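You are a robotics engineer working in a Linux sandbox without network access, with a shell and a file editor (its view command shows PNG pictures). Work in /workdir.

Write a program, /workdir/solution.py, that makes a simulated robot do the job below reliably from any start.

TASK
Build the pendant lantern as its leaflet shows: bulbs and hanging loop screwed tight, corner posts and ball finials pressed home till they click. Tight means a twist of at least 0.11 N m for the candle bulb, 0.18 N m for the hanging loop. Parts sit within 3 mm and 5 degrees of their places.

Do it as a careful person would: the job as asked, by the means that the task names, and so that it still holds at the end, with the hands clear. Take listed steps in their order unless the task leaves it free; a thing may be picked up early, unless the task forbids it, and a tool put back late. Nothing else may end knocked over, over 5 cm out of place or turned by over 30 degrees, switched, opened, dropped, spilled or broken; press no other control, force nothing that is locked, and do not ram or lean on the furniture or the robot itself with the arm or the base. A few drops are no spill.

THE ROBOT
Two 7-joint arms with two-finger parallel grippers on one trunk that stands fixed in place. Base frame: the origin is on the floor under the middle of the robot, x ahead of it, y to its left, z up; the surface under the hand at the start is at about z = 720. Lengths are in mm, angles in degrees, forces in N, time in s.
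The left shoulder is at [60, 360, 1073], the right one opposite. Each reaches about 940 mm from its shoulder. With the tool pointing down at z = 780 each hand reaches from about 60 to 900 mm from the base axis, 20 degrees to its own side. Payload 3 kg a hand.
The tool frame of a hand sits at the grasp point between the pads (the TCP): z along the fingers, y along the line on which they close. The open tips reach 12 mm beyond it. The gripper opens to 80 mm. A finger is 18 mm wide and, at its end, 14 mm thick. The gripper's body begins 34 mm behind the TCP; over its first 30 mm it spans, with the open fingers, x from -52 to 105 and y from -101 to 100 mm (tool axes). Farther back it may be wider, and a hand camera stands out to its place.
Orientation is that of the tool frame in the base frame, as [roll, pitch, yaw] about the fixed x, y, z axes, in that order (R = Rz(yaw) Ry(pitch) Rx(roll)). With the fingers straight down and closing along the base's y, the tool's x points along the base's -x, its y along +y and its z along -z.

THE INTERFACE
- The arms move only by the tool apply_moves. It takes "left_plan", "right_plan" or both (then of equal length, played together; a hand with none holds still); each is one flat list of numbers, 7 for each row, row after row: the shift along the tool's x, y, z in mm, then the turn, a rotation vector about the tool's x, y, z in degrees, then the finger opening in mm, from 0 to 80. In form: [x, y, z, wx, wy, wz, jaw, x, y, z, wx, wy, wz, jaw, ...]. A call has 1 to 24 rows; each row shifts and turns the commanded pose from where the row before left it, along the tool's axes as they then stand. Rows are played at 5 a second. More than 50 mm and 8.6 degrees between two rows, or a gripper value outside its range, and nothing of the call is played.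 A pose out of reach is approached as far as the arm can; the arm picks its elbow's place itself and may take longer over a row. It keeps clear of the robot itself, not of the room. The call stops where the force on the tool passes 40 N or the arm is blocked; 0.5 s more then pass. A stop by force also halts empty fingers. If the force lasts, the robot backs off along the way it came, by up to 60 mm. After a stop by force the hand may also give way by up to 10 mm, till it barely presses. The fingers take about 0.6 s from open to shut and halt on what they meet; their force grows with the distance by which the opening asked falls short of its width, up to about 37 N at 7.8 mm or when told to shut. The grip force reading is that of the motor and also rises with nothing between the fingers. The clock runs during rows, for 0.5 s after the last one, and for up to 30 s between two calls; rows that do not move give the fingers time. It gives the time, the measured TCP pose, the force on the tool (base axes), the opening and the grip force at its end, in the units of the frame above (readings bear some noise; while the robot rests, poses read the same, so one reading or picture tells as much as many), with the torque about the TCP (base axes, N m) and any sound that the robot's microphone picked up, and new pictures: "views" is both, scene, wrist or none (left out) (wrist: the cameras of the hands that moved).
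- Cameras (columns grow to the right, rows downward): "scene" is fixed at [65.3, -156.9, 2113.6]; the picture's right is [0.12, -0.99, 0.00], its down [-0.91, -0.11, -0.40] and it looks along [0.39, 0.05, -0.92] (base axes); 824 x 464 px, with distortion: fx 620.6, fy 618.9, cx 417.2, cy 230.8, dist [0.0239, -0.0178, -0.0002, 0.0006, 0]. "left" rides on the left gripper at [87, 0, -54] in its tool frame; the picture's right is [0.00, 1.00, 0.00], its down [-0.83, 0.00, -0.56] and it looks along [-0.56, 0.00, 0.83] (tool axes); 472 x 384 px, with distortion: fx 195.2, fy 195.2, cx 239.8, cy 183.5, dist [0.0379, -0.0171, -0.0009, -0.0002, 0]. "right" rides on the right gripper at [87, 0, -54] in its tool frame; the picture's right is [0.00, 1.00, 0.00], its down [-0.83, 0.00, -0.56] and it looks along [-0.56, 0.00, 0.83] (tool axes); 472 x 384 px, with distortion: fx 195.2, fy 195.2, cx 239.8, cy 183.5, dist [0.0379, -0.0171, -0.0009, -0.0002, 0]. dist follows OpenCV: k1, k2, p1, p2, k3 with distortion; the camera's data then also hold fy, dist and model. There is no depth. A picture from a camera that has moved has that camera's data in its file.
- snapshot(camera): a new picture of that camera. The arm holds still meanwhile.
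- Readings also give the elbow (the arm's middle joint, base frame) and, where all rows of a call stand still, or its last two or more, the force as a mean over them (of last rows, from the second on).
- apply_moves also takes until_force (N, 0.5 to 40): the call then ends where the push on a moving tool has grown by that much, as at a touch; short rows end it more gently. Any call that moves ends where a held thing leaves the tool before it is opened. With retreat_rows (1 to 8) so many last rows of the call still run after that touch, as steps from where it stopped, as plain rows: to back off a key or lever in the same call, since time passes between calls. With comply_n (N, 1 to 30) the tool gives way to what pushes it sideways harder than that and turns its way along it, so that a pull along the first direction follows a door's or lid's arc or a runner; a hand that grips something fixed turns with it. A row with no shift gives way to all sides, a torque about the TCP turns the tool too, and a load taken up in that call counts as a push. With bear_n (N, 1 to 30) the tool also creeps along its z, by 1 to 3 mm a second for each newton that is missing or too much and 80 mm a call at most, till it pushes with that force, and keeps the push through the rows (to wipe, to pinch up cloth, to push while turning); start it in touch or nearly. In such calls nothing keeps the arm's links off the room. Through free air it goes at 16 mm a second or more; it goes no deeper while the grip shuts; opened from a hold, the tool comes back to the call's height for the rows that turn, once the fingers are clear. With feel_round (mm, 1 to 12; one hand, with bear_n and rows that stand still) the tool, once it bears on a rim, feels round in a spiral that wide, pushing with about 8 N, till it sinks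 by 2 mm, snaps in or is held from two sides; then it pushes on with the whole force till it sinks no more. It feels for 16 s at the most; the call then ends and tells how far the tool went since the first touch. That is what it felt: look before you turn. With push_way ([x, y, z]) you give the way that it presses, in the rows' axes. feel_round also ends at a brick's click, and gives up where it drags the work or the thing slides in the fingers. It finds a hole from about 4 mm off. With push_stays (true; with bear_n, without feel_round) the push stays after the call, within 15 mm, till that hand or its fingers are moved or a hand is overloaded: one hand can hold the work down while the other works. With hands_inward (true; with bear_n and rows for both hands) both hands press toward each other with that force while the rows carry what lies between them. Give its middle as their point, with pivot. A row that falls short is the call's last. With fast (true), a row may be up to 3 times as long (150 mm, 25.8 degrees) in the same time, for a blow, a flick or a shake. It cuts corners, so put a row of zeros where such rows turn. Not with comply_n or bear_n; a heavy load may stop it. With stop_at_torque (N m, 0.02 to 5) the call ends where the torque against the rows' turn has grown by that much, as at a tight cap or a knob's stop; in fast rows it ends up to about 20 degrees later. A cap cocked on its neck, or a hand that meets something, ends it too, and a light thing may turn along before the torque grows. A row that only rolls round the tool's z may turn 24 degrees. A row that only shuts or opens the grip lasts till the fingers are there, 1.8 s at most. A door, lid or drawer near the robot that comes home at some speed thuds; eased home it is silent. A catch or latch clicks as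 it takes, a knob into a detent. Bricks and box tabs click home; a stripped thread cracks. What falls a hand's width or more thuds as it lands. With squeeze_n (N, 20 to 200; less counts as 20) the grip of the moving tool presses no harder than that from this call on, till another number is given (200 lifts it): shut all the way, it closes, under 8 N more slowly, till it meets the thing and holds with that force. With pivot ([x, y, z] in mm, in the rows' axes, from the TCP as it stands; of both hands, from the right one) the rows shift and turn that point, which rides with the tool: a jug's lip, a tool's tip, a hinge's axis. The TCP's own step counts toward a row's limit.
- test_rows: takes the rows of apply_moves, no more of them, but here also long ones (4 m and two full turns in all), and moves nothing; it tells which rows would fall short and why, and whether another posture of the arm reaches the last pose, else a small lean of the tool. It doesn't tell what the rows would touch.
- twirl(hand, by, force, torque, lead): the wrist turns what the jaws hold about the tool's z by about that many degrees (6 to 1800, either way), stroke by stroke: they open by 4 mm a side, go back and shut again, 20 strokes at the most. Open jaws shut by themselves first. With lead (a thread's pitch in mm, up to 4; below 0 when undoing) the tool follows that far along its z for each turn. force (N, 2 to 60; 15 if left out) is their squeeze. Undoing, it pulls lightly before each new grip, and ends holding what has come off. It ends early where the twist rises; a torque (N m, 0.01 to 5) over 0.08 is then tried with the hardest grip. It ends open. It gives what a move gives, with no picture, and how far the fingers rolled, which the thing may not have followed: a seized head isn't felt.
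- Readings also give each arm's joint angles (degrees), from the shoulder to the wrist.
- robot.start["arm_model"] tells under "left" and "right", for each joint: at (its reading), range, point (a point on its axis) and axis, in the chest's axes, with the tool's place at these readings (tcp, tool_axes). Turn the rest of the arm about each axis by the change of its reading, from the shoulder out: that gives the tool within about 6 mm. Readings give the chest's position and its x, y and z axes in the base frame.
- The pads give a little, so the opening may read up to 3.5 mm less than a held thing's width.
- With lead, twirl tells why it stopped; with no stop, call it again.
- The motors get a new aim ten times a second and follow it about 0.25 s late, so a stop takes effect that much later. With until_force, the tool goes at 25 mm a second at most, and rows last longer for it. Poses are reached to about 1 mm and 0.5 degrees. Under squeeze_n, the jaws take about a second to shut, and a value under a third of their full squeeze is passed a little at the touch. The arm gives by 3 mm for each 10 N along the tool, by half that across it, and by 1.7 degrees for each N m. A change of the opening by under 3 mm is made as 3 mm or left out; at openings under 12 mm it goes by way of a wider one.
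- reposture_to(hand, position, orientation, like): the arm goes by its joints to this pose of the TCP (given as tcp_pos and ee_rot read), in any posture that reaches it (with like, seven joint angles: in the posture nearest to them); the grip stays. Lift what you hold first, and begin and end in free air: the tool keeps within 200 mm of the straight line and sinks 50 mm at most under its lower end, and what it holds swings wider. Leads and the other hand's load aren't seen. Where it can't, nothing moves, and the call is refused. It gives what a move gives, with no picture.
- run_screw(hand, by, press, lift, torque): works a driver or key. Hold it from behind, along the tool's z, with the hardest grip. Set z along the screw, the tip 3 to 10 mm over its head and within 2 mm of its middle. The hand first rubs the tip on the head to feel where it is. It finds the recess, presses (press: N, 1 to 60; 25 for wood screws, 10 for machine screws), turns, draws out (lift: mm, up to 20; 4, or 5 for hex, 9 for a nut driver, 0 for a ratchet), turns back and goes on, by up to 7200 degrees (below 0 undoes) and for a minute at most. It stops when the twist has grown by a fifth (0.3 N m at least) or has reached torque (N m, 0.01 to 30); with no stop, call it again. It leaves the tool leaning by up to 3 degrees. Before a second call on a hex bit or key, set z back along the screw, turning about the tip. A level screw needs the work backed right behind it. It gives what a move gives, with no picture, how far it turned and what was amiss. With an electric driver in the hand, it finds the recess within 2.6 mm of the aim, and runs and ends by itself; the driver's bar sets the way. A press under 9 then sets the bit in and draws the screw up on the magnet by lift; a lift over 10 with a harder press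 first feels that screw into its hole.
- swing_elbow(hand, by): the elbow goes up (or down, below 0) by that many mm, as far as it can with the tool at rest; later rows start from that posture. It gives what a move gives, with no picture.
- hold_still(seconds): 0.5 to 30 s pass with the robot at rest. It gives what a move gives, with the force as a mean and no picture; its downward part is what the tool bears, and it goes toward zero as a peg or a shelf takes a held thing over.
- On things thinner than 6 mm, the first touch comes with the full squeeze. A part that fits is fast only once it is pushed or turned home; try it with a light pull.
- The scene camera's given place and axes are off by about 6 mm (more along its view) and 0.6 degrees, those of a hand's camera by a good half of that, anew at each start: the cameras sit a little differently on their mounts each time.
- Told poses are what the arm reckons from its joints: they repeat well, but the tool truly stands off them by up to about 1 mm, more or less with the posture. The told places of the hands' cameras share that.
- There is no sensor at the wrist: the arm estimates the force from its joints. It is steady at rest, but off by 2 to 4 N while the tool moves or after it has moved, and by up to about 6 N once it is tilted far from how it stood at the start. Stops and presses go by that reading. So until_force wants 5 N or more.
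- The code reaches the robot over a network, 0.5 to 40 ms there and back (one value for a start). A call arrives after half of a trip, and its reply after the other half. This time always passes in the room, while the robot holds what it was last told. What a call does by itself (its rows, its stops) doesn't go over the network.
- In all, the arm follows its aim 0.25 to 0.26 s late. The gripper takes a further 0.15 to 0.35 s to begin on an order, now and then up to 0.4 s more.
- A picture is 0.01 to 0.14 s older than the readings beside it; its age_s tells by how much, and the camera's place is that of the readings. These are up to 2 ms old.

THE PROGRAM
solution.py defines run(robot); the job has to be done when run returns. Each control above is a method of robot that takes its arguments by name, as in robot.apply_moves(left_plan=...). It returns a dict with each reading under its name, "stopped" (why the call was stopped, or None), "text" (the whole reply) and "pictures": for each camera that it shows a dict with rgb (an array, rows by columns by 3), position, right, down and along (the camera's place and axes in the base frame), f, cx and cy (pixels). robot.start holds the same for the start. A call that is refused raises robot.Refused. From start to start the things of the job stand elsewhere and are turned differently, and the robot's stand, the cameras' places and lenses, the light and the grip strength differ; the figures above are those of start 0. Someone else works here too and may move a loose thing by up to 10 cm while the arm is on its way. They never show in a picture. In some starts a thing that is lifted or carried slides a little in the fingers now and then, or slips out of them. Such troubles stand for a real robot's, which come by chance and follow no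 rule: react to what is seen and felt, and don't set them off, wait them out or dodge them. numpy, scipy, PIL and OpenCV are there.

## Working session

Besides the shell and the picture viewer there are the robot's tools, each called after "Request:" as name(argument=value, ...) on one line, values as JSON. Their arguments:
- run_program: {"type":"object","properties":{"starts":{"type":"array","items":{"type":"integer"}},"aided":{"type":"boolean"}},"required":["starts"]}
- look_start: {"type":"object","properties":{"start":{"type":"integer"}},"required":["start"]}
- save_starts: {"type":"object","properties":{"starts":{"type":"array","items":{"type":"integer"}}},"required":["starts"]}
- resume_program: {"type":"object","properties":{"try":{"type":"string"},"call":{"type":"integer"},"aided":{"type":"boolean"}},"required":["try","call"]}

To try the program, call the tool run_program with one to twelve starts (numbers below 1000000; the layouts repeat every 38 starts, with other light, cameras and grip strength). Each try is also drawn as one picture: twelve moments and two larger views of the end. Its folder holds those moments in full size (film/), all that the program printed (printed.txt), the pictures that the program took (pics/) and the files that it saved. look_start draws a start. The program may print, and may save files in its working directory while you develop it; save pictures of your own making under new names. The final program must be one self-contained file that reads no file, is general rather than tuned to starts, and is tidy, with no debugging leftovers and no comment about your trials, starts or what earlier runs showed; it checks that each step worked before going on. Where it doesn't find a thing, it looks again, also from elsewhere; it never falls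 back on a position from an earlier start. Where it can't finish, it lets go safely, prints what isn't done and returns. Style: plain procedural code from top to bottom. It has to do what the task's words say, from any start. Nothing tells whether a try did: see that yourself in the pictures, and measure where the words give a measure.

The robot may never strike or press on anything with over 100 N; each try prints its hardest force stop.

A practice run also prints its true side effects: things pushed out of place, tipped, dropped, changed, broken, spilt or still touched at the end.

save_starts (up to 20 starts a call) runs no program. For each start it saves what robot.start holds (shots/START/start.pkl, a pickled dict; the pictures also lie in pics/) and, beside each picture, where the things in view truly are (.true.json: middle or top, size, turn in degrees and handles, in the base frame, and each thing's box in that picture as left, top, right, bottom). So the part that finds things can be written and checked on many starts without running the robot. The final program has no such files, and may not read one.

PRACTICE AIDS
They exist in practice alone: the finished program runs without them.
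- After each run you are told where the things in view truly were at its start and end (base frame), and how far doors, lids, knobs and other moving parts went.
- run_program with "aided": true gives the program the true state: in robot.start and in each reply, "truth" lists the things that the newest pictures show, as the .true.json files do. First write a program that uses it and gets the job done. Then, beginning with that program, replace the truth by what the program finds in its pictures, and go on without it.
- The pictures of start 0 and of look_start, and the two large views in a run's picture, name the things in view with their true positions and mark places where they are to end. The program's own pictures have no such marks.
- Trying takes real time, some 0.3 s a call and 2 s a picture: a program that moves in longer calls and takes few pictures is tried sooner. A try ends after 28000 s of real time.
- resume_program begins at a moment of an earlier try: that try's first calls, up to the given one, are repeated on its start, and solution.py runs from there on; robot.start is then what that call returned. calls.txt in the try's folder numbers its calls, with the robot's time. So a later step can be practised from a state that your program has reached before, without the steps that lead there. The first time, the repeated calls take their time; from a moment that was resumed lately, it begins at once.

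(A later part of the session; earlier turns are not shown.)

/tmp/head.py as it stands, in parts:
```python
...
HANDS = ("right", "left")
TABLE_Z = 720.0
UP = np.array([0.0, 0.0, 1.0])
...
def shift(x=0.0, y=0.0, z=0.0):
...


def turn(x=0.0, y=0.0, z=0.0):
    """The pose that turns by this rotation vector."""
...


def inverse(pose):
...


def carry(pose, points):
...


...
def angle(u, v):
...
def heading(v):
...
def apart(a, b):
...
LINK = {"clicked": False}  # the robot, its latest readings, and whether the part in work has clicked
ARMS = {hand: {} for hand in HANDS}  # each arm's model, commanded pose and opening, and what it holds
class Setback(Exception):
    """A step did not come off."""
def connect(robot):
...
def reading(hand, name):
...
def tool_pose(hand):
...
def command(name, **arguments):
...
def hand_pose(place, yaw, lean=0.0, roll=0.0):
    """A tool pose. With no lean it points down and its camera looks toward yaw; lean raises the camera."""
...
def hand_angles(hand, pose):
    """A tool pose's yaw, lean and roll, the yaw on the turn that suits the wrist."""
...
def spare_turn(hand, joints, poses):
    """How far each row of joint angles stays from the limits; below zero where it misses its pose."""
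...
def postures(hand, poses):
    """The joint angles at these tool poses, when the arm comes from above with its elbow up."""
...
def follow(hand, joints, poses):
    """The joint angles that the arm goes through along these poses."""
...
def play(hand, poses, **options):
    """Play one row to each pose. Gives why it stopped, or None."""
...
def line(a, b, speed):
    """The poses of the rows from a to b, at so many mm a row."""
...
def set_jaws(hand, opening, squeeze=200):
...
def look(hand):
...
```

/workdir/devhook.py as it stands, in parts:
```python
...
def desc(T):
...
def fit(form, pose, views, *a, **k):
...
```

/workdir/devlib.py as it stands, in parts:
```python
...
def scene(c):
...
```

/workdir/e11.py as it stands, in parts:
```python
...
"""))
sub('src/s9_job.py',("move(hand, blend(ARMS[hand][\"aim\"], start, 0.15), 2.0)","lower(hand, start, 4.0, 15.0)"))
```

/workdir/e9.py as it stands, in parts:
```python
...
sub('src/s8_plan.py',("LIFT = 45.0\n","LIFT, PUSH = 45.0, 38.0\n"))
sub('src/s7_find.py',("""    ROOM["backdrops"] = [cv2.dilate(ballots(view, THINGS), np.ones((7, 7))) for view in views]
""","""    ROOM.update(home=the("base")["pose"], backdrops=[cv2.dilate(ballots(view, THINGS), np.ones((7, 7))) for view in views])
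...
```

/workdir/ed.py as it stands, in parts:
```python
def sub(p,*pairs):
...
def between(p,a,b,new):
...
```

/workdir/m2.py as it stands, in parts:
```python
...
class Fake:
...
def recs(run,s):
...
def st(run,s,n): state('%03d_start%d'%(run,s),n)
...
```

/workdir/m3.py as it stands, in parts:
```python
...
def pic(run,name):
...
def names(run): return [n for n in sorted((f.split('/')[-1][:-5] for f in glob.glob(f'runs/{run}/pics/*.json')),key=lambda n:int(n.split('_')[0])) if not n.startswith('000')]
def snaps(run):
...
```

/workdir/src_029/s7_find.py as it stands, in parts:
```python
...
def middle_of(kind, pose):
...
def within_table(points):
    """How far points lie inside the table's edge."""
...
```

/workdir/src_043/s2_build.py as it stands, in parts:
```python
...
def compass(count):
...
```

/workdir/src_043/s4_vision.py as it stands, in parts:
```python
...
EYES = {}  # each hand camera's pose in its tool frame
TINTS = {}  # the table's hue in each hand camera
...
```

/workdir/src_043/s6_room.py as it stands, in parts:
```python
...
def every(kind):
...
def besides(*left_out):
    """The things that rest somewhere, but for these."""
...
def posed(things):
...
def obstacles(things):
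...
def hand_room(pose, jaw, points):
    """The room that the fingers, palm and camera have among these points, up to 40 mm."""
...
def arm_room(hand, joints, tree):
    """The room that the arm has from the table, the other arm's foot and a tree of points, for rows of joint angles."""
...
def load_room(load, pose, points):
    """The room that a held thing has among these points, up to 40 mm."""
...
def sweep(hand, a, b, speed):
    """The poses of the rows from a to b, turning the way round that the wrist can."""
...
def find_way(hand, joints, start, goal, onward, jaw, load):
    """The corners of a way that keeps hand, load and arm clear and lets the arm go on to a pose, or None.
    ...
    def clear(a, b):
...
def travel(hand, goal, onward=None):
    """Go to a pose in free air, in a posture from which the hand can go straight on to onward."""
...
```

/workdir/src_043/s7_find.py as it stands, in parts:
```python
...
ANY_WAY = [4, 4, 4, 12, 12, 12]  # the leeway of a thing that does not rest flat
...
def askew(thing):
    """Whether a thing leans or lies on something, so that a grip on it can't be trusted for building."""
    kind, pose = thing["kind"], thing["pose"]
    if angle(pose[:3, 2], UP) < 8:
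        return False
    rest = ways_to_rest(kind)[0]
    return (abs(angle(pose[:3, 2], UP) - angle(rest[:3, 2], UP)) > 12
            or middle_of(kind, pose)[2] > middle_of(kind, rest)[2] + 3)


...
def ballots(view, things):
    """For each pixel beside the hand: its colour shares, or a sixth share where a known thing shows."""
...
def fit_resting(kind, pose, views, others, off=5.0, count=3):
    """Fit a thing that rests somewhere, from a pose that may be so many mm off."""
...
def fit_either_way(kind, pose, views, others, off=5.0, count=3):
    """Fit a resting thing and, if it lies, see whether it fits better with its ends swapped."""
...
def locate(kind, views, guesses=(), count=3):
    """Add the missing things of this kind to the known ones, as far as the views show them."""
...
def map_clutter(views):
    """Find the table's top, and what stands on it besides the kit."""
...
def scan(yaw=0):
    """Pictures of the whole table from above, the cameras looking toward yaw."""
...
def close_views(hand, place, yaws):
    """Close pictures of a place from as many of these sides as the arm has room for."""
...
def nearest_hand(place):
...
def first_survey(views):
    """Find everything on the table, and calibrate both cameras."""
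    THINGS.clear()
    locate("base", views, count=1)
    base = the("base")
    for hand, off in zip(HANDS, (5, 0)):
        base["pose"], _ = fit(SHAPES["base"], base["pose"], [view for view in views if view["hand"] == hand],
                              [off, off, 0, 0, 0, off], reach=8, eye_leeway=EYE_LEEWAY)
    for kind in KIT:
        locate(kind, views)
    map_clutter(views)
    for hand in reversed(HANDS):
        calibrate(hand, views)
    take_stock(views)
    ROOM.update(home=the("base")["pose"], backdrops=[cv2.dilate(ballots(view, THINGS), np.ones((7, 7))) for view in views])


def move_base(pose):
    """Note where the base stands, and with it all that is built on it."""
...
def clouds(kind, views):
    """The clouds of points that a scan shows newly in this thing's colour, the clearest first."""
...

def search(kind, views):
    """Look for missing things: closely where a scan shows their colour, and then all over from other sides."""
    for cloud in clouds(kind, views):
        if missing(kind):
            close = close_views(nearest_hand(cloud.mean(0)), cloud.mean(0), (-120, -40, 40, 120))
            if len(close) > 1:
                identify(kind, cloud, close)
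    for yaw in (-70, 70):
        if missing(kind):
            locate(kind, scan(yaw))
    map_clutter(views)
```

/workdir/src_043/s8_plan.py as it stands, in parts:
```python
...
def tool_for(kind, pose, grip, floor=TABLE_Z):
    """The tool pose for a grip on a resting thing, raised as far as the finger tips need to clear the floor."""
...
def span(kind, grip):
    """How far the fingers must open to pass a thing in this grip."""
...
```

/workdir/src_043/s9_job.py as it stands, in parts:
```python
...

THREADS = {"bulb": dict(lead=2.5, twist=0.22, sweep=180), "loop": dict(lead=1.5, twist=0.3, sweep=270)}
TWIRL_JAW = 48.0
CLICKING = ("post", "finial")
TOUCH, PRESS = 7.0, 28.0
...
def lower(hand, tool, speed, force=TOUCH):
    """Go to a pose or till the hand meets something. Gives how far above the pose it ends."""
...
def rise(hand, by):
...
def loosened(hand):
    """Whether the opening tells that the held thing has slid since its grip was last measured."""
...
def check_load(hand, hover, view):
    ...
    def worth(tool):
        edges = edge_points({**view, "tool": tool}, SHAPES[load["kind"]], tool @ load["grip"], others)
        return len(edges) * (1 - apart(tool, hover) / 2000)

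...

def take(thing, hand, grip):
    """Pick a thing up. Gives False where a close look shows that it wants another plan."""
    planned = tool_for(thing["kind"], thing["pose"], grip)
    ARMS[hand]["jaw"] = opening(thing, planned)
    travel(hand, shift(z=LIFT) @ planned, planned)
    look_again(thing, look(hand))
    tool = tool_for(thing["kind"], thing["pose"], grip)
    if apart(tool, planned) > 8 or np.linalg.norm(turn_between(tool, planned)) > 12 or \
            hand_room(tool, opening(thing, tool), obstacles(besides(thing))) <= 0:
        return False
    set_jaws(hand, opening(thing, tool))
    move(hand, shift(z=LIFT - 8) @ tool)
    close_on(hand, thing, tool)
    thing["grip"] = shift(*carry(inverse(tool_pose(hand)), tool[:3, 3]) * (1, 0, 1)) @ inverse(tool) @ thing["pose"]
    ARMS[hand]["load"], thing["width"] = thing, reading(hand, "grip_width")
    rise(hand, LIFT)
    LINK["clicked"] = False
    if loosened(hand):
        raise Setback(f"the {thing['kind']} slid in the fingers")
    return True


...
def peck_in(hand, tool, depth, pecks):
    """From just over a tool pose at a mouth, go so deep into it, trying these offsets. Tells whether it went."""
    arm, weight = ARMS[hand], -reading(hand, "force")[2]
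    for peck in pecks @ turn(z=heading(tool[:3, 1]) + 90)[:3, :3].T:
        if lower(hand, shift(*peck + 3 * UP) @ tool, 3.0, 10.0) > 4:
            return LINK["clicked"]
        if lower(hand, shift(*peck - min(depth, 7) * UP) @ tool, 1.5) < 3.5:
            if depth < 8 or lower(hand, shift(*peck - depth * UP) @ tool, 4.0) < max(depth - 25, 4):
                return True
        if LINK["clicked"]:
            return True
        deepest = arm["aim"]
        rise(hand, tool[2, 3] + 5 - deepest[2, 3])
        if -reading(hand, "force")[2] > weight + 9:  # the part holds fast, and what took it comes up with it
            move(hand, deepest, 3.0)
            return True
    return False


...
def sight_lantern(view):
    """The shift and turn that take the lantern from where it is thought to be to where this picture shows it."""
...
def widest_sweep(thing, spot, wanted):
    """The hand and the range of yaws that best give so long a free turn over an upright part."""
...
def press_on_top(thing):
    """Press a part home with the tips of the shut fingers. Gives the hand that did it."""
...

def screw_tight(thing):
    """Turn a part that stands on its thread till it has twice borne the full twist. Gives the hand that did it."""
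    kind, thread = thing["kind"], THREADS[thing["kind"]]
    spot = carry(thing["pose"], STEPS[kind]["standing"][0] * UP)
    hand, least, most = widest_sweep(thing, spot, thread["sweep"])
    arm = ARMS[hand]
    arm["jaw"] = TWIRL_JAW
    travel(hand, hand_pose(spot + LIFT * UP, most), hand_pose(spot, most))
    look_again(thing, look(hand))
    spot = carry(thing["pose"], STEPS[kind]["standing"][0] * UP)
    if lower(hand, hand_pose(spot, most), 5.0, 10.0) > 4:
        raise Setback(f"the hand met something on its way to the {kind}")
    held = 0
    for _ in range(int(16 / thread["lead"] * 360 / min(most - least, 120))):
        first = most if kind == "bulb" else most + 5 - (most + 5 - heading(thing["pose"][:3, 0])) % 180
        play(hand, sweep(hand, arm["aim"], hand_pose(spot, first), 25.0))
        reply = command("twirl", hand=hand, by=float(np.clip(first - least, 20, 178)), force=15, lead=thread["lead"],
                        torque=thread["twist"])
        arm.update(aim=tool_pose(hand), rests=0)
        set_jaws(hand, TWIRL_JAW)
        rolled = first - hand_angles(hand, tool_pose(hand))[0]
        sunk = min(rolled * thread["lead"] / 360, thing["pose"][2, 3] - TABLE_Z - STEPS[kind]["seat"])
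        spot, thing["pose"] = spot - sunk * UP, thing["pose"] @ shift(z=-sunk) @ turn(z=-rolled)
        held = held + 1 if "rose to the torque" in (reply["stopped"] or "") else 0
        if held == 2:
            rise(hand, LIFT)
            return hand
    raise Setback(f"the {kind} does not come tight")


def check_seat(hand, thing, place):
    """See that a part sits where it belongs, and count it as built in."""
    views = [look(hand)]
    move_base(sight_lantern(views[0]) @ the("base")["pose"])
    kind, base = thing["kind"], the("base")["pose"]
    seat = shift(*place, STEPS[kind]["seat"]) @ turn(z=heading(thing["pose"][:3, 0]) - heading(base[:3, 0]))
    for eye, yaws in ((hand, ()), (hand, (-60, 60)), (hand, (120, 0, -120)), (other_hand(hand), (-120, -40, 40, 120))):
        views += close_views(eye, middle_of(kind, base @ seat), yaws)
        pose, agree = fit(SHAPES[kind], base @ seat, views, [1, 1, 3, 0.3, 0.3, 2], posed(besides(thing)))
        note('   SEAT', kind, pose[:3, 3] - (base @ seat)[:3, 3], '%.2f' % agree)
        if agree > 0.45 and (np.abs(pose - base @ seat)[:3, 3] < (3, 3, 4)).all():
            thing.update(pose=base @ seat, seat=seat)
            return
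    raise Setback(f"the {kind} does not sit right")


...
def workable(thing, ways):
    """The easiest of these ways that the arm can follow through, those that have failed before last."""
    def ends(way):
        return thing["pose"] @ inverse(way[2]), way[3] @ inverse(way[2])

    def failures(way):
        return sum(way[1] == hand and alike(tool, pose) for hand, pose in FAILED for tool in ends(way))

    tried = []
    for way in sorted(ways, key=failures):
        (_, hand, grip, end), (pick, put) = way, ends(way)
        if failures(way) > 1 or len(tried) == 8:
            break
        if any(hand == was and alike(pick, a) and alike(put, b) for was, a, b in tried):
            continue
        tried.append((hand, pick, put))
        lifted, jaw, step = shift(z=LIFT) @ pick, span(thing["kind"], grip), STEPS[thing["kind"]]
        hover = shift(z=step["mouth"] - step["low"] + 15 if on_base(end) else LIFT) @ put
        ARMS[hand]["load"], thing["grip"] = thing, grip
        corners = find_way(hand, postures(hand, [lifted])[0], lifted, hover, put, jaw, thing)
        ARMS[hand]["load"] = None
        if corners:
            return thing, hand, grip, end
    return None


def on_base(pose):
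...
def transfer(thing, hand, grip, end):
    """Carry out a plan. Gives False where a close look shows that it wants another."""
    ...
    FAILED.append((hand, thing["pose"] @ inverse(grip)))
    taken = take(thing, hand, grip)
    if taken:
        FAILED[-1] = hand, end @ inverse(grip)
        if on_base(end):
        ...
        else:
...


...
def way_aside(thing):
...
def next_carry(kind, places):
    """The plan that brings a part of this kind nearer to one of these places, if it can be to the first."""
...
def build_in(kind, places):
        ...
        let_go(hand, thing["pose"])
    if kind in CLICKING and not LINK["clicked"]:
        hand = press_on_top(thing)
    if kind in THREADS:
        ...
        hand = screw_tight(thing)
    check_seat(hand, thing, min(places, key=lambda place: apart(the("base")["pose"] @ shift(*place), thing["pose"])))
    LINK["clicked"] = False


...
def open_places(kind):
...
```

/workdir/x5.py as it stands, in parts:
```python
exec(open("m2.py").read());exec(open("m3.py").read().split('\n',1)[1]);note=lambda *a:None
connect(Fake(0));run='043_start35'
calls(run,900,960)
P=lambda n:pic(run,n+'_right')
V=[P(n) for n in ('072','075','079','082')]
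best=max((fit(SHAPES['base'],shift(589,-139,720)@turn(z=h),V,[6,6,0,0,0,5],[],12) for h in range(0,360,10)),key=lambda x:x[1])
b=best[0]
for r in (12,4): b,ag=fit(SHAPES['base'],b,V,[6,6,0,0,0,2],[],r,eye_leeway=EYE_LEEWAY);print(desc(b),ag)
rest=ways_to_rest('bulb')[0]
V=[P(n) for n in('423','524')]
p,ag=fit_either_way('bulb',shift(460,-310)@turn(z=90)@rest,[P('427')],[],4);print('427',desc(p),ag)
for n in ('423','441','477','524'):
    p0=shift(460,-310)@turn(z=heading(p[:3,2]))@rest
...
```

```bash
cd /workdir && python3 - <<'EOF'
from ed import *
J='src/s9_job.py';F='src/s7_find.py'
sub(J,('''THREADS = {"bulb": dict(lead=2.5, twist=0.22, sweep=180), "loop": dict(lead=1.5, twist=0.3, sweep=270)}
''','''# For each thread: its pitch, the twist to reach, the room wanted for a stroke, and the turn that is made in plain
# strokes. These open wide on their way back, which a twirl does not, and so they don't drag the loop's flat ring.
THREADS = {"bulb": dict(lead=2.5, twist=0.22, sweep=180, plain=0), "loop": dict(lead=1.5, twist=0.3, sweep=270, plain=1420)}
'''),
("shift(*peck - min(depth, 7) * UP)","shift(*peck - np.clip(depth, 3, 7) * UP)"),
('''def take(thing, hand, grip):
    """Pick a thing up. Gives False where a close look shows that it wants another plan."""''',
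'''def hover_over(kind, end, grip):
    """The tool pose from which a held thing is lowered to this pose."""
    return shift(z=STEPS[kind]["mouth"] - STEPS[kind]["low"] + 15 if on_base(end) else LIFT) @ end @ inverse(grip)


def lift(hand, end):
    """Lift the held thing, if there is room on a flat slope away from the table's edges: a slip then keeps it on the table."""
    arm, points = ARMS[hand], obstacles(besides())
    load, start, joints = arm["load"], shift(z=SKIM) @ arm["aim"], reading(hand, "joint angles")
    plumb, hover = shift(z=LIFT) @ arm["aim"], hover_over(load["kind"], end, load["grip"])

    def worth(stop):
        return min(within_table(stop[:3, 3]), hover[2, 3] - TABLE_Z + 40) - 0.25 * apart(plumb, stop) - 0.2 * apart(stop, hover)

    def passable(stop):
        rows = line(start, stop, 10.0)
        if not all(min(hand_room(row, load["width"], points), load_room(load, row, points)) > 5 for row in rows[::-1]):
            return False
        angles = follow(hand, joints, rows)
        return spare_turn(hand, angles, np.array(rows)).min() > 5 and arm_room(hand, angles, cKDTree(points)).min() > 10

    def leads_on(stop):
        angles = follow(hand, joints, line(start, stop, 30.0))
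        return find_way(hand, angles[-1], stop, hover, end @ inverse(load["grip"]), load["width"], load)

    stops = [shift(*out * way) @ plumb for out in range(50, 351, 50) for way in compass(24)]
    stops = sorted((stop for stop in stops if worth(stop) > worth(plumb) + 10), key=worth, reverse=True)
    stop = next(filter(leads_on, itertools.islice(filter(passable, stops), 3)), plumb)
    stopped = play(hand, line(arm["aim"], start, 8.0) + line(start, stop, 8.0 if stop is plumb else 20.0))
    if stopped or loosened(hand):
        raise Setback(stopped or f"the {load['kind']} slid in the fingers")


def take(thing, hand, grip, end):
    """Pick a thing up. Gives False where a close look shows that it wants another plan."""'''),
('''    rise(hand, LIFT)
    LINK["clicked"] = False
    if loosened(hand):
        raise Setback(f"the {thing['kind']} slid in the fingers")
    return True''','''    lift(hand, end)
    LINK["clicked"] = False
    return True'''),
("taken = take(thing, hand, grip)","taken = take(thing, hand, grip, end)"),
('''        lifted, jaw, step = shift(z=LIFT) @ pick, span(thing["kind"], grip), STEPS[thing["kind"]]
        hover = shift(z=step["mouth"] - step["low"] + 15 if on_base(end) else LIFT) @ put
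''','''        lifted, hover, jaw = shift(z=LIFT) @ pick, hover_over(thing["kind"], end, grip), span(thing["kind"], grip)
'''),
("TWIRL_JAW = 48.0\n","TWIRL_JAW, SKIM = 48.0, 10.0\n"),
('''        return len(edges) * (1 - apart(tool, hover) / 2000)''','''        return len(edges) * (1 - apart(tool, hover) / 2000) * min(within_table(tool[:3, 3]) / (tool[2, 3] - TABLE_Z), 1)'''),
)
between(J,"def screw_tight(thing):","def check_seat(",'''def square_on(hand, thing, place):
    """Whether a new picture shows a part square on the thread at this place. If so, its pose is brought up to date."""
    view = look(hand)
    axis = (sight_lantern(view) @ the("base")["pose"] @ shift(*place))[:2, 3]
    guess = shift(*axis, thing["pose"][2, 3])
    pose, agree = max((fit_resting(thing["kind"], guess @ turn(z=degrees), [view], posed(besides(thing)), 4)
                       for degrees in range(0, 180, 20)), key=lambda pair: pair[1])
    note('   SQUARE', thing["kind"], pose[:2, 3] - axis, '%.2f' % agree, heading(pose[:3, 0]), heading(thing["pose"][:3, 0]))
    if agree < 0.45 or np.linalg.norm(pose[:2, 3] - axis) > 2.5:
        return False
    thing["pose"] = pose
    return True


def take_off(hand, thing):
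    """If a part leans on its thread, set it back on the table."""
    views = close_views(hand, middle_of(thing["kind"], thing["pose"]), (120, 40, -40, -120))
    guesses = [thing["pose"] @ turn(*10 * way) for way in compass(4)]
    pose, agree = max((fit(SHAPES[thing["kind"]], guess, views, ANY_WAY, posed(besides(thing)), 8) for guess in guesses),
                      key=lambda pair: pair[1]) if views else (None, 0.0)
    if agree > 0.55:
        thing["pose"] = pose
        plan = way_aside(thing) if angle(pose[:3, 2], UP) > 4 else None
        if plan:
            transfer(*plan)


def stroke(hand, by, thread, plain):
    """Grip, turn by so much along a thread, and open again. Gives why it stopped early, or an empty text."""
    arm = ARMS[hand]
    if not plain:
        stopped = command("twirl", hand=hand, by=float(np.clip(by, 20, 178)), force=15, lead=thread["lead"],
                          torque=thread["twist"])["stopped"]
        arm.update(aim=tool_pose(hand), rests=0)
    elif set_jaws(hand, 0, 20) > 2:
        rows = sweep(hand, arm["aim"], arm["aim"] @ shift(z=by * thread["lead"] / 360) @ turn(z=by), 25.0)
        stopped = play(hand, rows, stop_at_torque=thread["twist"] + 0.1)
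    else:
        stopped = "the jaws hold nothing"
    set_jaws(hand, TWIRL_JAW)
    return stopped or ""


def screw_tight(thing, place):
    """Turn a part that stands on its thread till it has twice borne the full twist. Gives the hand that did it."""
    kind, thread, height = thing["kind"], THREADS[thing["kind"]], STEPS[thing["kind"]]["standing"][0] * UP
    spot = carry(thing["pose"], height)
    hand, least, most = widest_sweep(thing, spot, thread["sweep"])
    ARMS[hand]["jaw"] = TWIRL_JAW
    travel(hand, hand_pose(spot + LIFT * UP, most), hand_pose(spot, most))
    if not square_on(hand, thing, place):
        take_off(hand, thing)
        raise Setback(f"the {kind} did not stand square on its thread")
    if lower(hand, hand_pose(carry(thing["pose"], height), most), 5.0, 10.0) > 4:
        raise Setback(f"the hand met something on its way to the {kind}")
    left, stopped, held = thread["plain"], "", 0
    for _ in range(int(16 / thread["lead"] * 360 / min(most - least, 120))):
        first = most if kind == "bulb" else most + 5 - (most + 5 - heading(thing["pose"][:3, 0])) % 180
        play(hand, sweep(hand, ARMS[hand]["aim"], hand_pose(carry(thing["pose"], height), first), 25.0))
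        plain = left > 5 and not stopped
        stopped = stroke(hand, min(max(first - least, 20), left if plain else np.inf), thread, plain)
        rolled = first - hand_angles(hand, tool_pose(hand))[0]
        sunk = min(rolled * thread["lead"] / 360, thing["pose"][2, 3] - TABLE_Z - STEPS[kind]["seat"])
        left, thing["pose"] = left - rolled, thing["pose"] @ shift(z=-sunk) @ turn(z=-rolled)
        held = held + 1 if "rose to the torque" in stopped else 0
        if held == 2:
            rise(hand, LIFT)
            return hand
        if ("nothing" in stopped or kind == "loop" and not plain) and not square_on(hand, thing, place):
            raise Setback(f"the {kind} has left its thread")
    raise Setback(f"the {kind} does not come tight")


''')
sub(J,('''    if kind in CLICKING and not LINK["clicked"]:
        hand = press_on_top(thing)''','''    place = min(places, key=lambda place: apart(the("base")["pose"] @ shift(*place), thing["pose"]))
    if kind in CLICKING and not LINK["clicked"]:
        hand = press_on_top(thing)'''),("screw_tight(thing)\n","screw_tight(thing, place)\n"),
('''check_seat(hand, thing, min(places, key=lambda place: apart(the("base")["pose"] @ shift(*place), thing["pose"])))''','check_seat(hand, thing, place)'))
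sub(F,("angle(rest[:3, 2], UP)) > 12\n",'angle(rest[:3, 2], UP)) > (18 if kind == "bulb" else 12)\n'),
('''    ROOM.update(home=the("base")["pose"], backdrops=[cv2.dilate(ballots(view, THINGS), np.ones((7, 7))) for view in views])''',
'''    parts = besides(*every("rack"), *every("block"))
    ROOM.update(home=the("base")["pose"], backdrops=[cv2.dilate(ballots(view, parts), np.ones((7, 7))) for view in views])'''),
('''def search(kind, views):''','''def confirmed(thing):
    """Whether close pictures bear out a thing that was seen from afar."""
    kind, middle = thing["kind"], middle_of(thing["kind"], thing["pose"])
    close = close_views(nearest_hand(middle), middle, (-90, 0, 90))
    return fit_either_way(kind, thing["pose"], close, posed(besides(thing)))[1] > 0.55


def search(kind, views):'''),
('''            locate(kind, scan(yaw))
''','''            known = len(THINGS)
            locate(kind, scan(yaw))
            THINGS[known:] = [thing for thing in THINGS[known:] if confirmed(thing)]
'''))
EOF
./mk.sh - && python3 lint.py | grep -v "unused local"; cat > x3.py <<'EOF'
exec(open("m2.py").read());import sys
O={'bulb':[],'loop':[]}
def note(*a):
    if 'SQUARE' in a[0]: O[a[1]].append((np.linalg.norm(a[2]),float(a[3]),abs((a[4]-a[5]+90)%180-90),d[5:]))
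for d in sorted(glob.glob('runs/03[368]_*')):
    run,s=int(d[5:8]),int(d.split('start')[1])
    R=recs(run,s)
    for r in R:
        if r['who'][-1]=='screw_tight':
            v=scene(r);look=lambda h:v
            t=min([t for t in THINGS if t['kind'] in O and t['seat'] is None],key=lambda t:np.linalg.norm((t['pose']-v['tool'])[:2,3]))
            square_on(v['hand'],t,min(STEPS[t['kind']]['places'],key=lambda p:apart(the('base')['pose']@shift(*p),t['pose'])))
for k,o in O.items():
    print(k,len(o),'off',[('%.1f'%x[0],x[3]) for x in sorted(o)[-4:]],'median %.1f'%np.median([x[0] for x in o]),'agree',sorted(x[1] for x in o)[:5],'dh',sorted(round(x[2]) for x in o)[-5:])
EOF
python3 x3.py
```

```text
undefined restore STATE
unused {'skin', 'time', 'core'}
bulb 108 off [('2.2', '038_start85'), ('2.3', '038_start56'), ('2.3', '036_start49'), ('2.6', '036_start49')] median 1.5 agree [0.48, 0.73, 0.78, 0.8, 0.84] dh [82, 82, 87, 87, 89]
loop 34 off [('0.7', '033_start9'), ('0.8', '036_start45'), ('0.9', '036_start49'), ('1.1', '033_start12')] median 0.3 agree [0.63, 0.71, 0.71, 0.76, 0.76] dh [8, 9, 9, 9, 9]
```

```bash
cd /workdir && sed -n 181,221p src/s4_vision.py; python3 - <<'EOF'
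from ed import *
sub('src/s9_job.py',('''    guess = shift(*axis, thing["pose"][2, 3])
    pose, agree = max((fit_resting(thing["kind"], guess @ turn(z=degrees), [view], posed(besides(thing)), 4)
                       for degrees in range(0, 180, 20)), key=lambda pair: pair[1])
    note('   SQUARE', thing["kind"], pose[:2, 3] - axis, '%.2f' % agree, heading(pose[:3, 0]), heading(thing["pose"][:3, 0]))
''','''    guesses = [shift(*axis, thing["pose"][2, 3]) @ turn(z=degrees) for degrees in range(0, 180, 20)]
    pose, agree = max((fit(SHAPES[thing["kind"]], guess, [view], [2, 2, 2, 0, 0, 10], posed(besides(thing)), 8)
                       for guess in guesses), key=lambda pair: pair[1])
    note('   SQUARE', thing["kind"], pose[:2, 3] - axis, '%.2f' % agree, heading(pose[:3, 0]), heading(thing["pose"][:3, 0]), pose[2, 3] - TABLE_Z)
'''))
s=open('x3.py').read()
s=s.replace("d[5:]))","d[5:],a[6]))").replace("'dh',","'z',np.percentile([x[4] for x in o],[0,10,50,90,100]),'dh',")
s+='''
exec(open("m3.py").read().split('\\n',1)[1]);EYES.clear();TINTS.clear();note=print
A={n:pic('043_start60',n+'_right') for n in ('823','826','869')};W=[pic('044_start60',n) for n in ('873_right','876_right','881_right')]
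N=names('043_start60')[:20];V=[pic('043_start60',n) for n in N if 'right' in n]
base=shift(513,-143,720)@turn(z=-98)
for r in (12,4): base,ag=fit(SHAPES['base'],base,V,[4,4,0,0,0,2],[],r,eye_leeway=EYE_LEEWAY)
print(desc(base),ag)
THINGS[:]=[dict(kind='base',pose=base,seat=None)]+[dict(kind=k,pose=base@shift(*p,STEPS[k]['seat']),seat=shift(*p,STEPS[k]['seat'])) for k in ORDER[:-1] for p in STEPS[k]['places']]
for v in [A['869']]+W:
    t=dict(kind='loop',pose=base@shift(z=253.5),seat=None);look=lambda h:v;print(square_on('right',t,(0,0)))
'''
open('x3.py','w').write(s)
EOF
python3 x3.py
```

```text
def fit(form, pose, views, leeway, others=(), reach=6.0, axes=np.eye(3), eye_leeway=None):
    """Fit a shape to the edges in some views.

    leeway is how far the pose may be off along and about the given axes. With eye_leeway, the
    camera's place on the hand is fitted too. Gives the pose and the share of edges that agree.
    """
    sigmas = np.hstack([leeway, 0.3, np.zeros(6) if eye_leeway is None else eye_leeway])
    stiffness = 1 / np.maximum(sigmas, 1e-4) ** 2
    total, agree = np.zeros(13), 0.0
    reaches = [r for r in (reach, reach, 0.7 * reach, 0.5 * reach, 0.3 * reach) if r > 2] + [2, 2, 1.5, 1.5]
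    for count, span in enumerate(reaches):
        if count % 2 == 0:
            edges = [edge_points(view, form, pose, list(others)) for view in views]
        about, slopes, gaps, clears = carry(pose, form["middle"]), [], [], []
        for view, rows in zip(views, edges):
            if len(rows) < 4:
                continue
            points, normals, eye = carry(pose, rows[:, :3]), rows[:, 3:6] @ pose[:3, :3].T, camera(view)
            pixels, ways, gains = across_edges(view, points, normals)
            gap, clear = find_edges(view, pixels, ways, rows[:, 6], rows[:, 7], np.ceil(2 * span) / 2)
            pull = normals * gains[:, None]
            slopes.append(np.column_stack([
                pull @ axes, np.radians(np.cross(points - about, pull)) @ axes, rows[:, 6] == OUTLINE,
                -pull @ eye[:3, :3], -np.radians(np.cross(points - eye[:3, 3], pull)) @ eye[:3, :3]]))
            gaps.append(gap - total[6] * (rows[:, 6] == OUTLINE))
            clears.append(clear)
        if not slopes:
            return pose, 0.0
        slopes, gaps, clears = np.vstack(slopes), np.hstack(gaps), np.hstack(clears)
        step = np.zeros(13)
        for scale in (span, 0.5 * span, 0.25 * span):
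            weights = 2 * clears / (1 + ((gaps - slopes @ step) / scale) ** 2) ** 2
            step = np.linalg.solve((slopes.T * weights) @ slopes + np.diag(stiffness),
                                   slopes.T @ (weights * gaps) - stiffness * total)
        total += step
        pose = nudged(pose, np.hstack([axes @ step[:3], axes @ step[3:6]]), about)
        if eye_leeway is not None:
            EYES[views[0]["hand"]] = EYES[views[0]["hand"]] @ shift(*step[7:10]) @ turn(*step[10:])
        agree = float(np.mean((np.abs(gaps - slopes @ step) < 0.8) & (clears > 0.2)))
    return pose, agree

bulb 108 off [('0.8', '036_start49'), ('0.8', '038_start83'), ('0.8', '036_start49'), ('0.8', '036_start49')] median 0.4 agree [0.5, 0.73, 0.8, 0.82, 0.83] z [83.26 83.48 83.78 84.17 84.62] dh [82, 82, 87, 87, 89]
loop 34 off [('0.7', '036_start49'), ('0.8', '038_start55'), ('0.8', '036_start44'), ('1.1', '033_start9')] median 0.5 agree [0.63, 0.66, 0.7, 0.75, 0.76] z [252.97 253.58 254.07 254.62 254.88] dh [8, 8, 8, 9, 9]
[ 512.83 -141.79  720.  ] tilt 0.0 dir -129 yaw -97.9 0.8870760769935838
   SIGHT roof 253 0.87
   SQUARE loop [-3.37 -0.09] 0.65 57.99733889737728 -97.93178796792417 256.31494280243476
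False
   SIGHT roof 266 0.82
   SQUARE loop [-3.4  -0.16] 0.44 38.080076412642036 -97.93178796792417 254.79139628571363
False
   SIGHT roof 267 0.95
   SQUARE loop [1.74 1.01] 0.02 20.00000000001801 -97.93178796792417 255.1663956070206
False
   SIGHT roof 280 0.91
   SQUARE loop [ 0.15 -0.18] 0.02 19.99999999999761 -97.93178796792417 253.32151854670178
False
```

```bash
cd /workdir && sed -i 's/np.linalg.norm(pose\[:2, 3\] - axis) > 2.5/np.linalg.norm(pose[:2, 3] - axis) > 2/' src/s9_job.py && cat > x5.py <<'EOF'
exec(open("m2.py").read());exec(open("m3.py").read().split('\n',1)[1]);note=lambda *a:print(*a) if 'SQ' in a[0] else None
connect(Fake(0))
def setup(run,base,kinds):
    EYES.clear();TINTS.clear()
    V=[pic(run,n) for n in names(run)[:20]]
    for h in HANDS:
        for r in (12,4): base,ag=fit(SHAPES['base'],base,[v for v in V if v['hand']==h],[4,4,0,0,0,2],[],r,eye_leeway=EYE_LEEWAY)
    THINGS[:]=[dict(kind='base',pose=base,seat=None)]
    for k in KIT: locate(k,V[:12])
    map_clutter(V[:12]);ROOM['home']=base
    B=[[cv2.dilate(ballots(v,T),np.ones((7,7))) for v in V[:12]] for T in (THINGS,besides(*every('rack'),*every('block')))]
    THINGS[:]=[t for t in THINGS if t['kind'] not in kinds]+[dict(kind=k,pose=base@shift(*p,STEPS[k]['seat']),seat=shift(*p,STEPS[k]['seat'])) for k in kinds for p in STEPS[k]['places']]
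    THINGS[:]=besides(*every('loop'))
    return B
setup('043_start35',shift(589,-139,720)@turn(z=-99),ORDER[:-1]);move_base(shift(587,-141,720)@turn(z=-98))
for run in ('045_start35','046_start35','047_start35'):
    for n in names(run):
        v=pic(run,n);v['jaw']=48.;t=dict(kind='loop',pose=shift(z=720+251),seat=None);look=lambda h:v;square_on('right',t,(0,0))
B=setup('043_start60',shift(513,-143,720)@turn(z=-98),ORDER[:-1])
V=[pic('043_start60',s[2]) for s in snaps('043_start60') if s[0]>815][:12]
for b in B:
    ROOM['backdrops']=b;print([(c.mean(0).round(),len(c)) for c in clouds('loop',V)])
ROOM['backdrops']=[np.asarray(b)>=0.2 for b in B[1]]
THINGS.append(dict(kind='loop',pose=the('base')['pose']@shift(z=253.5)@turn(z=157),seat=None))
pickle.dump(dict(THINGS=THINGS,TINTS=TINTS,EYES=EYES,ARMS=ARMS,ROOM=ROOM,n=814),open('/tmp/res60.pkl','wb'))
EOF
python3 x5.py; cat mk.sh
```

```text
   SQUARE loop [-0.22  0.17] 0.81 -2.784603746862798 0.0 253.30180802712607
   SQUARE loop [-0.5  -0.16] 0.71 31.56352339242832 0.0 252.8411688861795
   SQUARE loop [-0.31  0.13] 0.88 -27.99641505697904 0.0 252.50097643461777
   SQUARE loop [-0.05 -0.29] 0.69 126.54980706835207 0.0 252.04641473857782
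   SQUARE loop [-0.41 -0.63] 0.84 69.00072429907134 0.0 252.6591279632121
   SQUARE loop [0.2  0.09] 0.81 78.30813148367382 0.0 251.63215015895594
   SQUARE loop [-0.43  0.26] 0.85 138.13721488064152 0.0 252.44011623704546
   SQUARE loop [-0.26  0.23] 0.91 118.09348835938134 0.0 251.99548423639976
   SQUARE loop [-0.4   0.31] 0.86 118.657990799552 0.0 252.21960506873256
   SQUARE loop [-0.2   0.16] 0.77 -2.9510567365831077 0.0 253.30659210644797
   SQUARE loop [ 1.43 -0.45] 0.65 158.60921352617467 0.0 250.43974005558619
   SQUARE loop [-0.2   0.16] 0.77 -2.9510567365831077 0.0 253.30659210644797
   SQUARE loop [ 1.18 -0.69] 0.85 -17.47922017413248 0.0 250.52090925147172
[(array([520., 231., 739.]), 299), (array([ 477., -444.,  731.]), 308), (array([ 525., -470.,  745.]), 24), (array([ 454., -471.,  743.]), 19)]
[(array([566., 252., 756.]), 41), (array([510., 250., 756.]), 47), (array([454., 247., 753.]), 79), (array([397., 243., 753.]), 51)]
#!/bin/bash
# usage: mk.sh [state.pkl|-] extra files...
cd /workdir
st=$1; shift
cat src/s*.py > solution.py
if [ "$st" != "-" ]; then python3 -c "
import base64,zlib,sys
print('STATE=%r'%base64.b64encode(zlib.compress(open('$st','rb').read())))" >> solution.py; fi
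cat devhook.py "$@" >> solution.py
python3 -m py_compile solution.py
```

```bash
cd /workdir && cat > x6.py <<'EOF'
exec(open("m2.py").read());import sys;note=lambda *a:None
from scipy.stats import norm
def risk(rows,load):
    out=[]
    for p in rows:
        m=middle_of(load['kind'],p@load['grip']);h=m[2]-TABLE_Z-8
        E=ROOM['edges'];d=-(E[:,:2]@m[:2]+E[:,2])[[E[:,0].argmin(),E[:,1].argmax()]]
        out.append(norm.cdf(-d/((.42*h+15)/1.1)).sum())
    return np.array(out)
tot=[]
for d in sorted(glob.glob('runs/038_*'))[int(sys.argv[1])::2]:
    run,s=int(d[5:8]),int(d.split('start')[1])
    for n in [int(l.split()[1]) for l in open(d+'/trace.txt') if l.startswith('CHECKPOINT') and l.split()[-1]=='finial'][:4]:
        st(run,s,n);FAILED.clear()
        try: thing,hand,grip,end=next_carry('finial',open_places('finial'))
        except Exception as e: print('x',e);continue
        pick=tool_for('finial',thing['pose'],grip);q=postures(hand,[pick])[0]
        ARMS[hand].update(aim=pick,load=thing);thing.update(grip=inverse(pick)@thing['pose'],width=17.);LINK['readings']={hand+'_joint angles':q,hand+'_grip_width':17.}
        got=[];play=lambda h,p,**k:got.extend(p)
        t=time.process_time();lift(hand,end);t=time.process_time()-t
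        hover=hover_over('finial',end,thing['grip']);res=[]
        for first in (line(pick,shift(z=LIFT)@pick,8),got):
            c=find_way(hand,follow(hand,q,first)[-1],first[-1],hover,hover,17,thing)
            rows=first+[first[-1]]*5+[p for a,b in zip([first[-1]]+c,c) if not np.allclose(a,b) for p in sweep(hand,a,b,25)]
            r=risk(rows,thing);res+=[100*r.mean(),len(rows)]
        tot.append(res);print(d[-2:],n,'in %d->%d goal %d'%tuple(within_table(p[:3,3]) for p in (pick,got[-1],end)),'risk %.1f (%d) -> %.1f (%d)'%tuple(res),'%.1fs'%t,end=' | ')
T=np.array(tot);print('\n',T.mean(0),(T[:,0]*T[:,1]).mean(),(T[:,2]*T[:,3]).mean())
EOF
python3 x6.py 0 > o1.txt 2>&1 & python3 x6.py 1 > o2.txt 2>&1; wait; cat o1.txt o2.txt
```

```text
52 618 in 70->167 goal 299 risk 12.3 (65) -> 1.9 (52) 4.2s | 52 659 in 131->276 goal 290 risk 6.5 (51) -> 0.5 (57) 3.6s | 52 693 in 120->264 goal 154 risk 29.4 (55) -> 19.2 (63) 13.6s | 52 745 in 92->92 goal 200 risk 0.2 (22) -> 0.2 (23) 0.0s | 54 834 in 49->49 goal 312 risk 21.9 (47) -> 21.5 (48) 0.6s | 54 881 in 95->295 goal 320 risk 3.7 (34) -> 0.0 (47) 3.1s | 54 914 in 71->227 goal 166 risk 12.0 (63) -> 5.3 (84) 4.3s | 54 947 in 93->268 goal 175 risk 10.2 (66) -> 3.6 (80) 15.2s | 56 559 in 45->222 goal 271 risk 13.6 (54) -> 2.8 (84) 4.3s | 56 595 in 31->231 goal 132 risk 29.9 (64) -> 7.6 (79) 2.9s | 56 634 in 133->220 goal 232 risk 2.0 (38) -> 1.1 (38) 2.4s | 56 668 in 119->119 goal 169 risk 0.0 (17) -> 0.0 (18) 0.0s | 79 731 in 64->64 goal 281 risk 9.5 (48) -> 9.3 (49) 0.7s | 79 768 in 147->277 goal 284 risk 5.8 (53) -> 0.3 (62) 4.3s | 79 803 in 80->265 goal 136 risk 8.4 (34) -> 2.7 (45) 1.7s | 79 841 in 47->247 goal 138 risk 10.8 (41) -> 4.4 (58) 3.8s | 83 633 in 66->196 goal 311 risk 9.0 (40) -> 1.4 (46) 3.6s | 83 670 in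 146->275 goal 315 risk 1.8 (32) -> 0.1 (36) 2.4s | 83 707 in 109->277 goal 164 risk 6.8 (36) -> 1.2 (42) 2.0s | 83 741 in 119->119 goal 170 risk 26.2 (41) -> 25.6 (42) 0.4s | 85 679 in 37->133 goal 318 risk 16.5 (48) -> 4.7 (50) 6.7s | 85 717 in 93->238 goal 290 risk 11.8 (54) -> 0.5 (59) 3.5s | 85 751 in 191->239 goal 175 risk 5.7 (70) -> 2.8 (68) 2.3s | 85 789 in 85->85 goal 80 risk 0.1 (14) -> 0.1 (15) 0.0s | 
 [10.59 45.29  4.87 51.88] 546.729620306779 270.06136425897193
53 612 in 47->118 goal 301 risk 5.5 (60) -> 7.6 (45) 5.2s | 53 646 in 125->270 goal 156 risk 5.3 (34) -> 1.5 (39) 1.9s | 53 684 in 108->108 goal 295 risk 6.6 (82) -> 6.6 (83) 1.1s | 53 723 in 137->274 goal 149 risk 4.1 (69) -> 1.4 (73) 1.7s | 55 635 in 30->160 goal 315 risk 16.5 (49) -> 2.4 (68) 2.6s | 55 673 in 84->109 goal 311 risk 6.6 (40) -> 3.5 (46) 6.1s | 55 708 in 42->100 goal 228 risk 14.0 (62) -> 16.7 (77) 8.4s | 55 741 in 181->206 goal 232 risk 1.5 (42) -> 7.3 (32) 3.3s | 57 675 in 76->268 goal 307 risk 6.4 (53) -> 0.2 (56) 3.4s | 57 710 in 48->48 goal 164 risk 5.8 (26) -> 5.6 (27) 4.2s | 57 748 in 25->50 goal 283 risk 22.5 (36) -> 17.8 (34) 3.6s | 57 780 in 306->306 goal 260 risk 0.0 (26) -> 0.0 (27) 0.0s | 81 689 in 31->175 goal 318 risk 16.4 (46) -> 1.6 (55) 3.8s | 81 724 in 98->227 goal 297 risk 6.3 (44) -> 0.6 (51) 4.1s | 81 757 in 132->229 goal 174 risk 5.6 (67) -> 4.7 (67) 2.7s | 81 790 in 44->44 goal 152 risk 15.6 (35) -> 15.2 (36) 0.8s | 84 567 in 98->240 goal 298 risk 6.1 (62) -> 0.5 (61) 2.7s | 84 605 in 92->242 goal 308 risk 4.5 (32) -> 1.6 (38) 3.7s | 84 649 in 93->223 goal 153 risk 10.3 (67) -> 6.1 (74) 4.9s | 84 700 in 93->263 goal 153 risk 8.9 (36) -> 2.8 (47) 1.9s | 86 582 in 77->152 goal 308 risk 8.2 (42) -> 2.1 (50) 3.5s | 86 617 in 6->103 goal 308 risk 26.9 (35) -> 5.5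 (34) 5.2s | 86 655 in 6->103 goal 162 risk 17.5 (79) -> 7.8 (80) 6.8s | 86 689 in 51->151 goal 161 risk 19.6 (45) -> 4.3 (52) 4.4s | 
 [10.03 48.71  5.15 52.17] 486.77654276084724 269.36722952411213
```

```bash
cd /workdir; ls; wc -l src/*; cat mk.sh; cat x5.py
```

```text
__pycache__
carries.py
dev0.py
devhook.py
devlib.py
devshapes.py
e1.py
e10.py
e11.py
e2.py
e3.py
e4.py
e5.py
e6.py
e7.py
e8.py
e9.py
ed.py
ev.sh
exp.py
exp13.py
eyes13.pkl
f30.py
f31.py
f32.py
f33.py
f34.py
f35.py
f36.py
falls.py
final.py
final_039.py
final_043.py
lint.py
loops.py
m1.py
m2.py
m3.py
mk.sh
mkres.py
mont.py
o1.txt
o2.txt
pics
probe.py
runs
sb.sh
seg.sh
sheet.py
shots
show.py
skip.py
slips.py
solution.py
src
src_029
src_030
src_032b
src_036
src_038
src_039
src_043
start0
stats.py
t.py
tdet.py
tplan.py
tr.sh
v
why.py
x1.py
x2.py
x3.py
x4.py
x5.py
x6.py
    69 src/s1_basics.py
   114 src/s2_build.py
    71 src/s3_parts.py
   221 src/s4_vision.py
   204 src/s5_arm.py
   232 src/s6_room.py
   379 src/s7_find.py
   262 src/s8_plan.py
   624 src/s9_job.py
  2176 total
#!/bin/bash
# usage: mk.sh [state.pkl|-] extra files...
cd /workdir
st=$1; shift
cat src/s*.py > solution.py
if [ "$st" != "-" ]; then python3 -c "
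import base64,zlib,sys
print('STATE=%r'%base64.b64encode(zlib.compress(open('$st','rb').read())))" >> solution.py; fi
cat devhook.py "$@" >> solution.py
python3 -m py_compile solution.py
exec(open("m2.py").read());exec(open("m3.py").read().split('\n',1)[1]);note=lambda *a:print(*a) if 'SQ' in a[0] else None
connect(Fake(0))
def setup(run,base,kinds):
    EYES.clear();TINTS.clear()
    V=[pic(run,n) for n in names(run)[:20]]
    for h in HANDS:
        for r in (12,4): base,ag=fit(SHAPES['base'],base,[v for v in V if v['hand']==h],[4,4,0,0,0,2],[],r,eye_leeway=EYE_LEEWAY)
    THINGS[:]=[dict(kind='base',pose=base,seat=None)]
    for k in KIT: locate(k,V[:12])
    map_clutter(V[:12]);ROOM['home']=base
    B=[[cv2.dilate(ballots(v,T),np.ones((7,7))) for v in V[:12]] for T in (THINGS,besides(*every('rack'),*every('block')))]
    THINGS[:]=[t for t in THINGS if t['kind'] not in kinds]+[dict(kind=k,pose=base@shift(*p,STEPS[k]['seat']),seat=shift(*p,STEPS[k]['seat'])) for k in kinds for p in STEPS[k]['places']]
    THINGS[:]=besides(*every('loop'))
    return B
setup('043_start35',shift(589,-139,720)@turn(z=-99),ORDER[:-1]);move_base(shift(587,-141,720)@turn(z=-98))
for run in ('045_start35','046_start35','047_start35'):
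    for n in names(run):
        v=pic(run,n);v['jaw']=48.;t=dict(kind='loop',pose=shift(z=720+251),seat=None);look=lambda h:v;square_on('right',t,(0,0))
B=setup('043_start60',shift(513,-143,720)@turn(z=-98),ORDER[:-1])
V=[pic('043_start60',s[2]) for s in snaps('043_start60') if s[0]>815][:12]
for b in B:
    ROOM['backdrops']=b;print([(c.mean(0).round(),len(c)) for c in clouds('loop',V)])
ROOM['backdrops']=[np.asarray(b)>=0.2 for b in B[1]]
THINGS.append(dict(kind='loop',pose=the('base')['pose']@shift(z=253.5)@turn(z=157),seat=None))
pickle.dump(dict(THINGS=THINGS,TINTS=TINTS,EYES=EYES,ARMS=ARMS,ROOM=ROOM,n=814),open('/tmp/res60.pkl','wb'))
```

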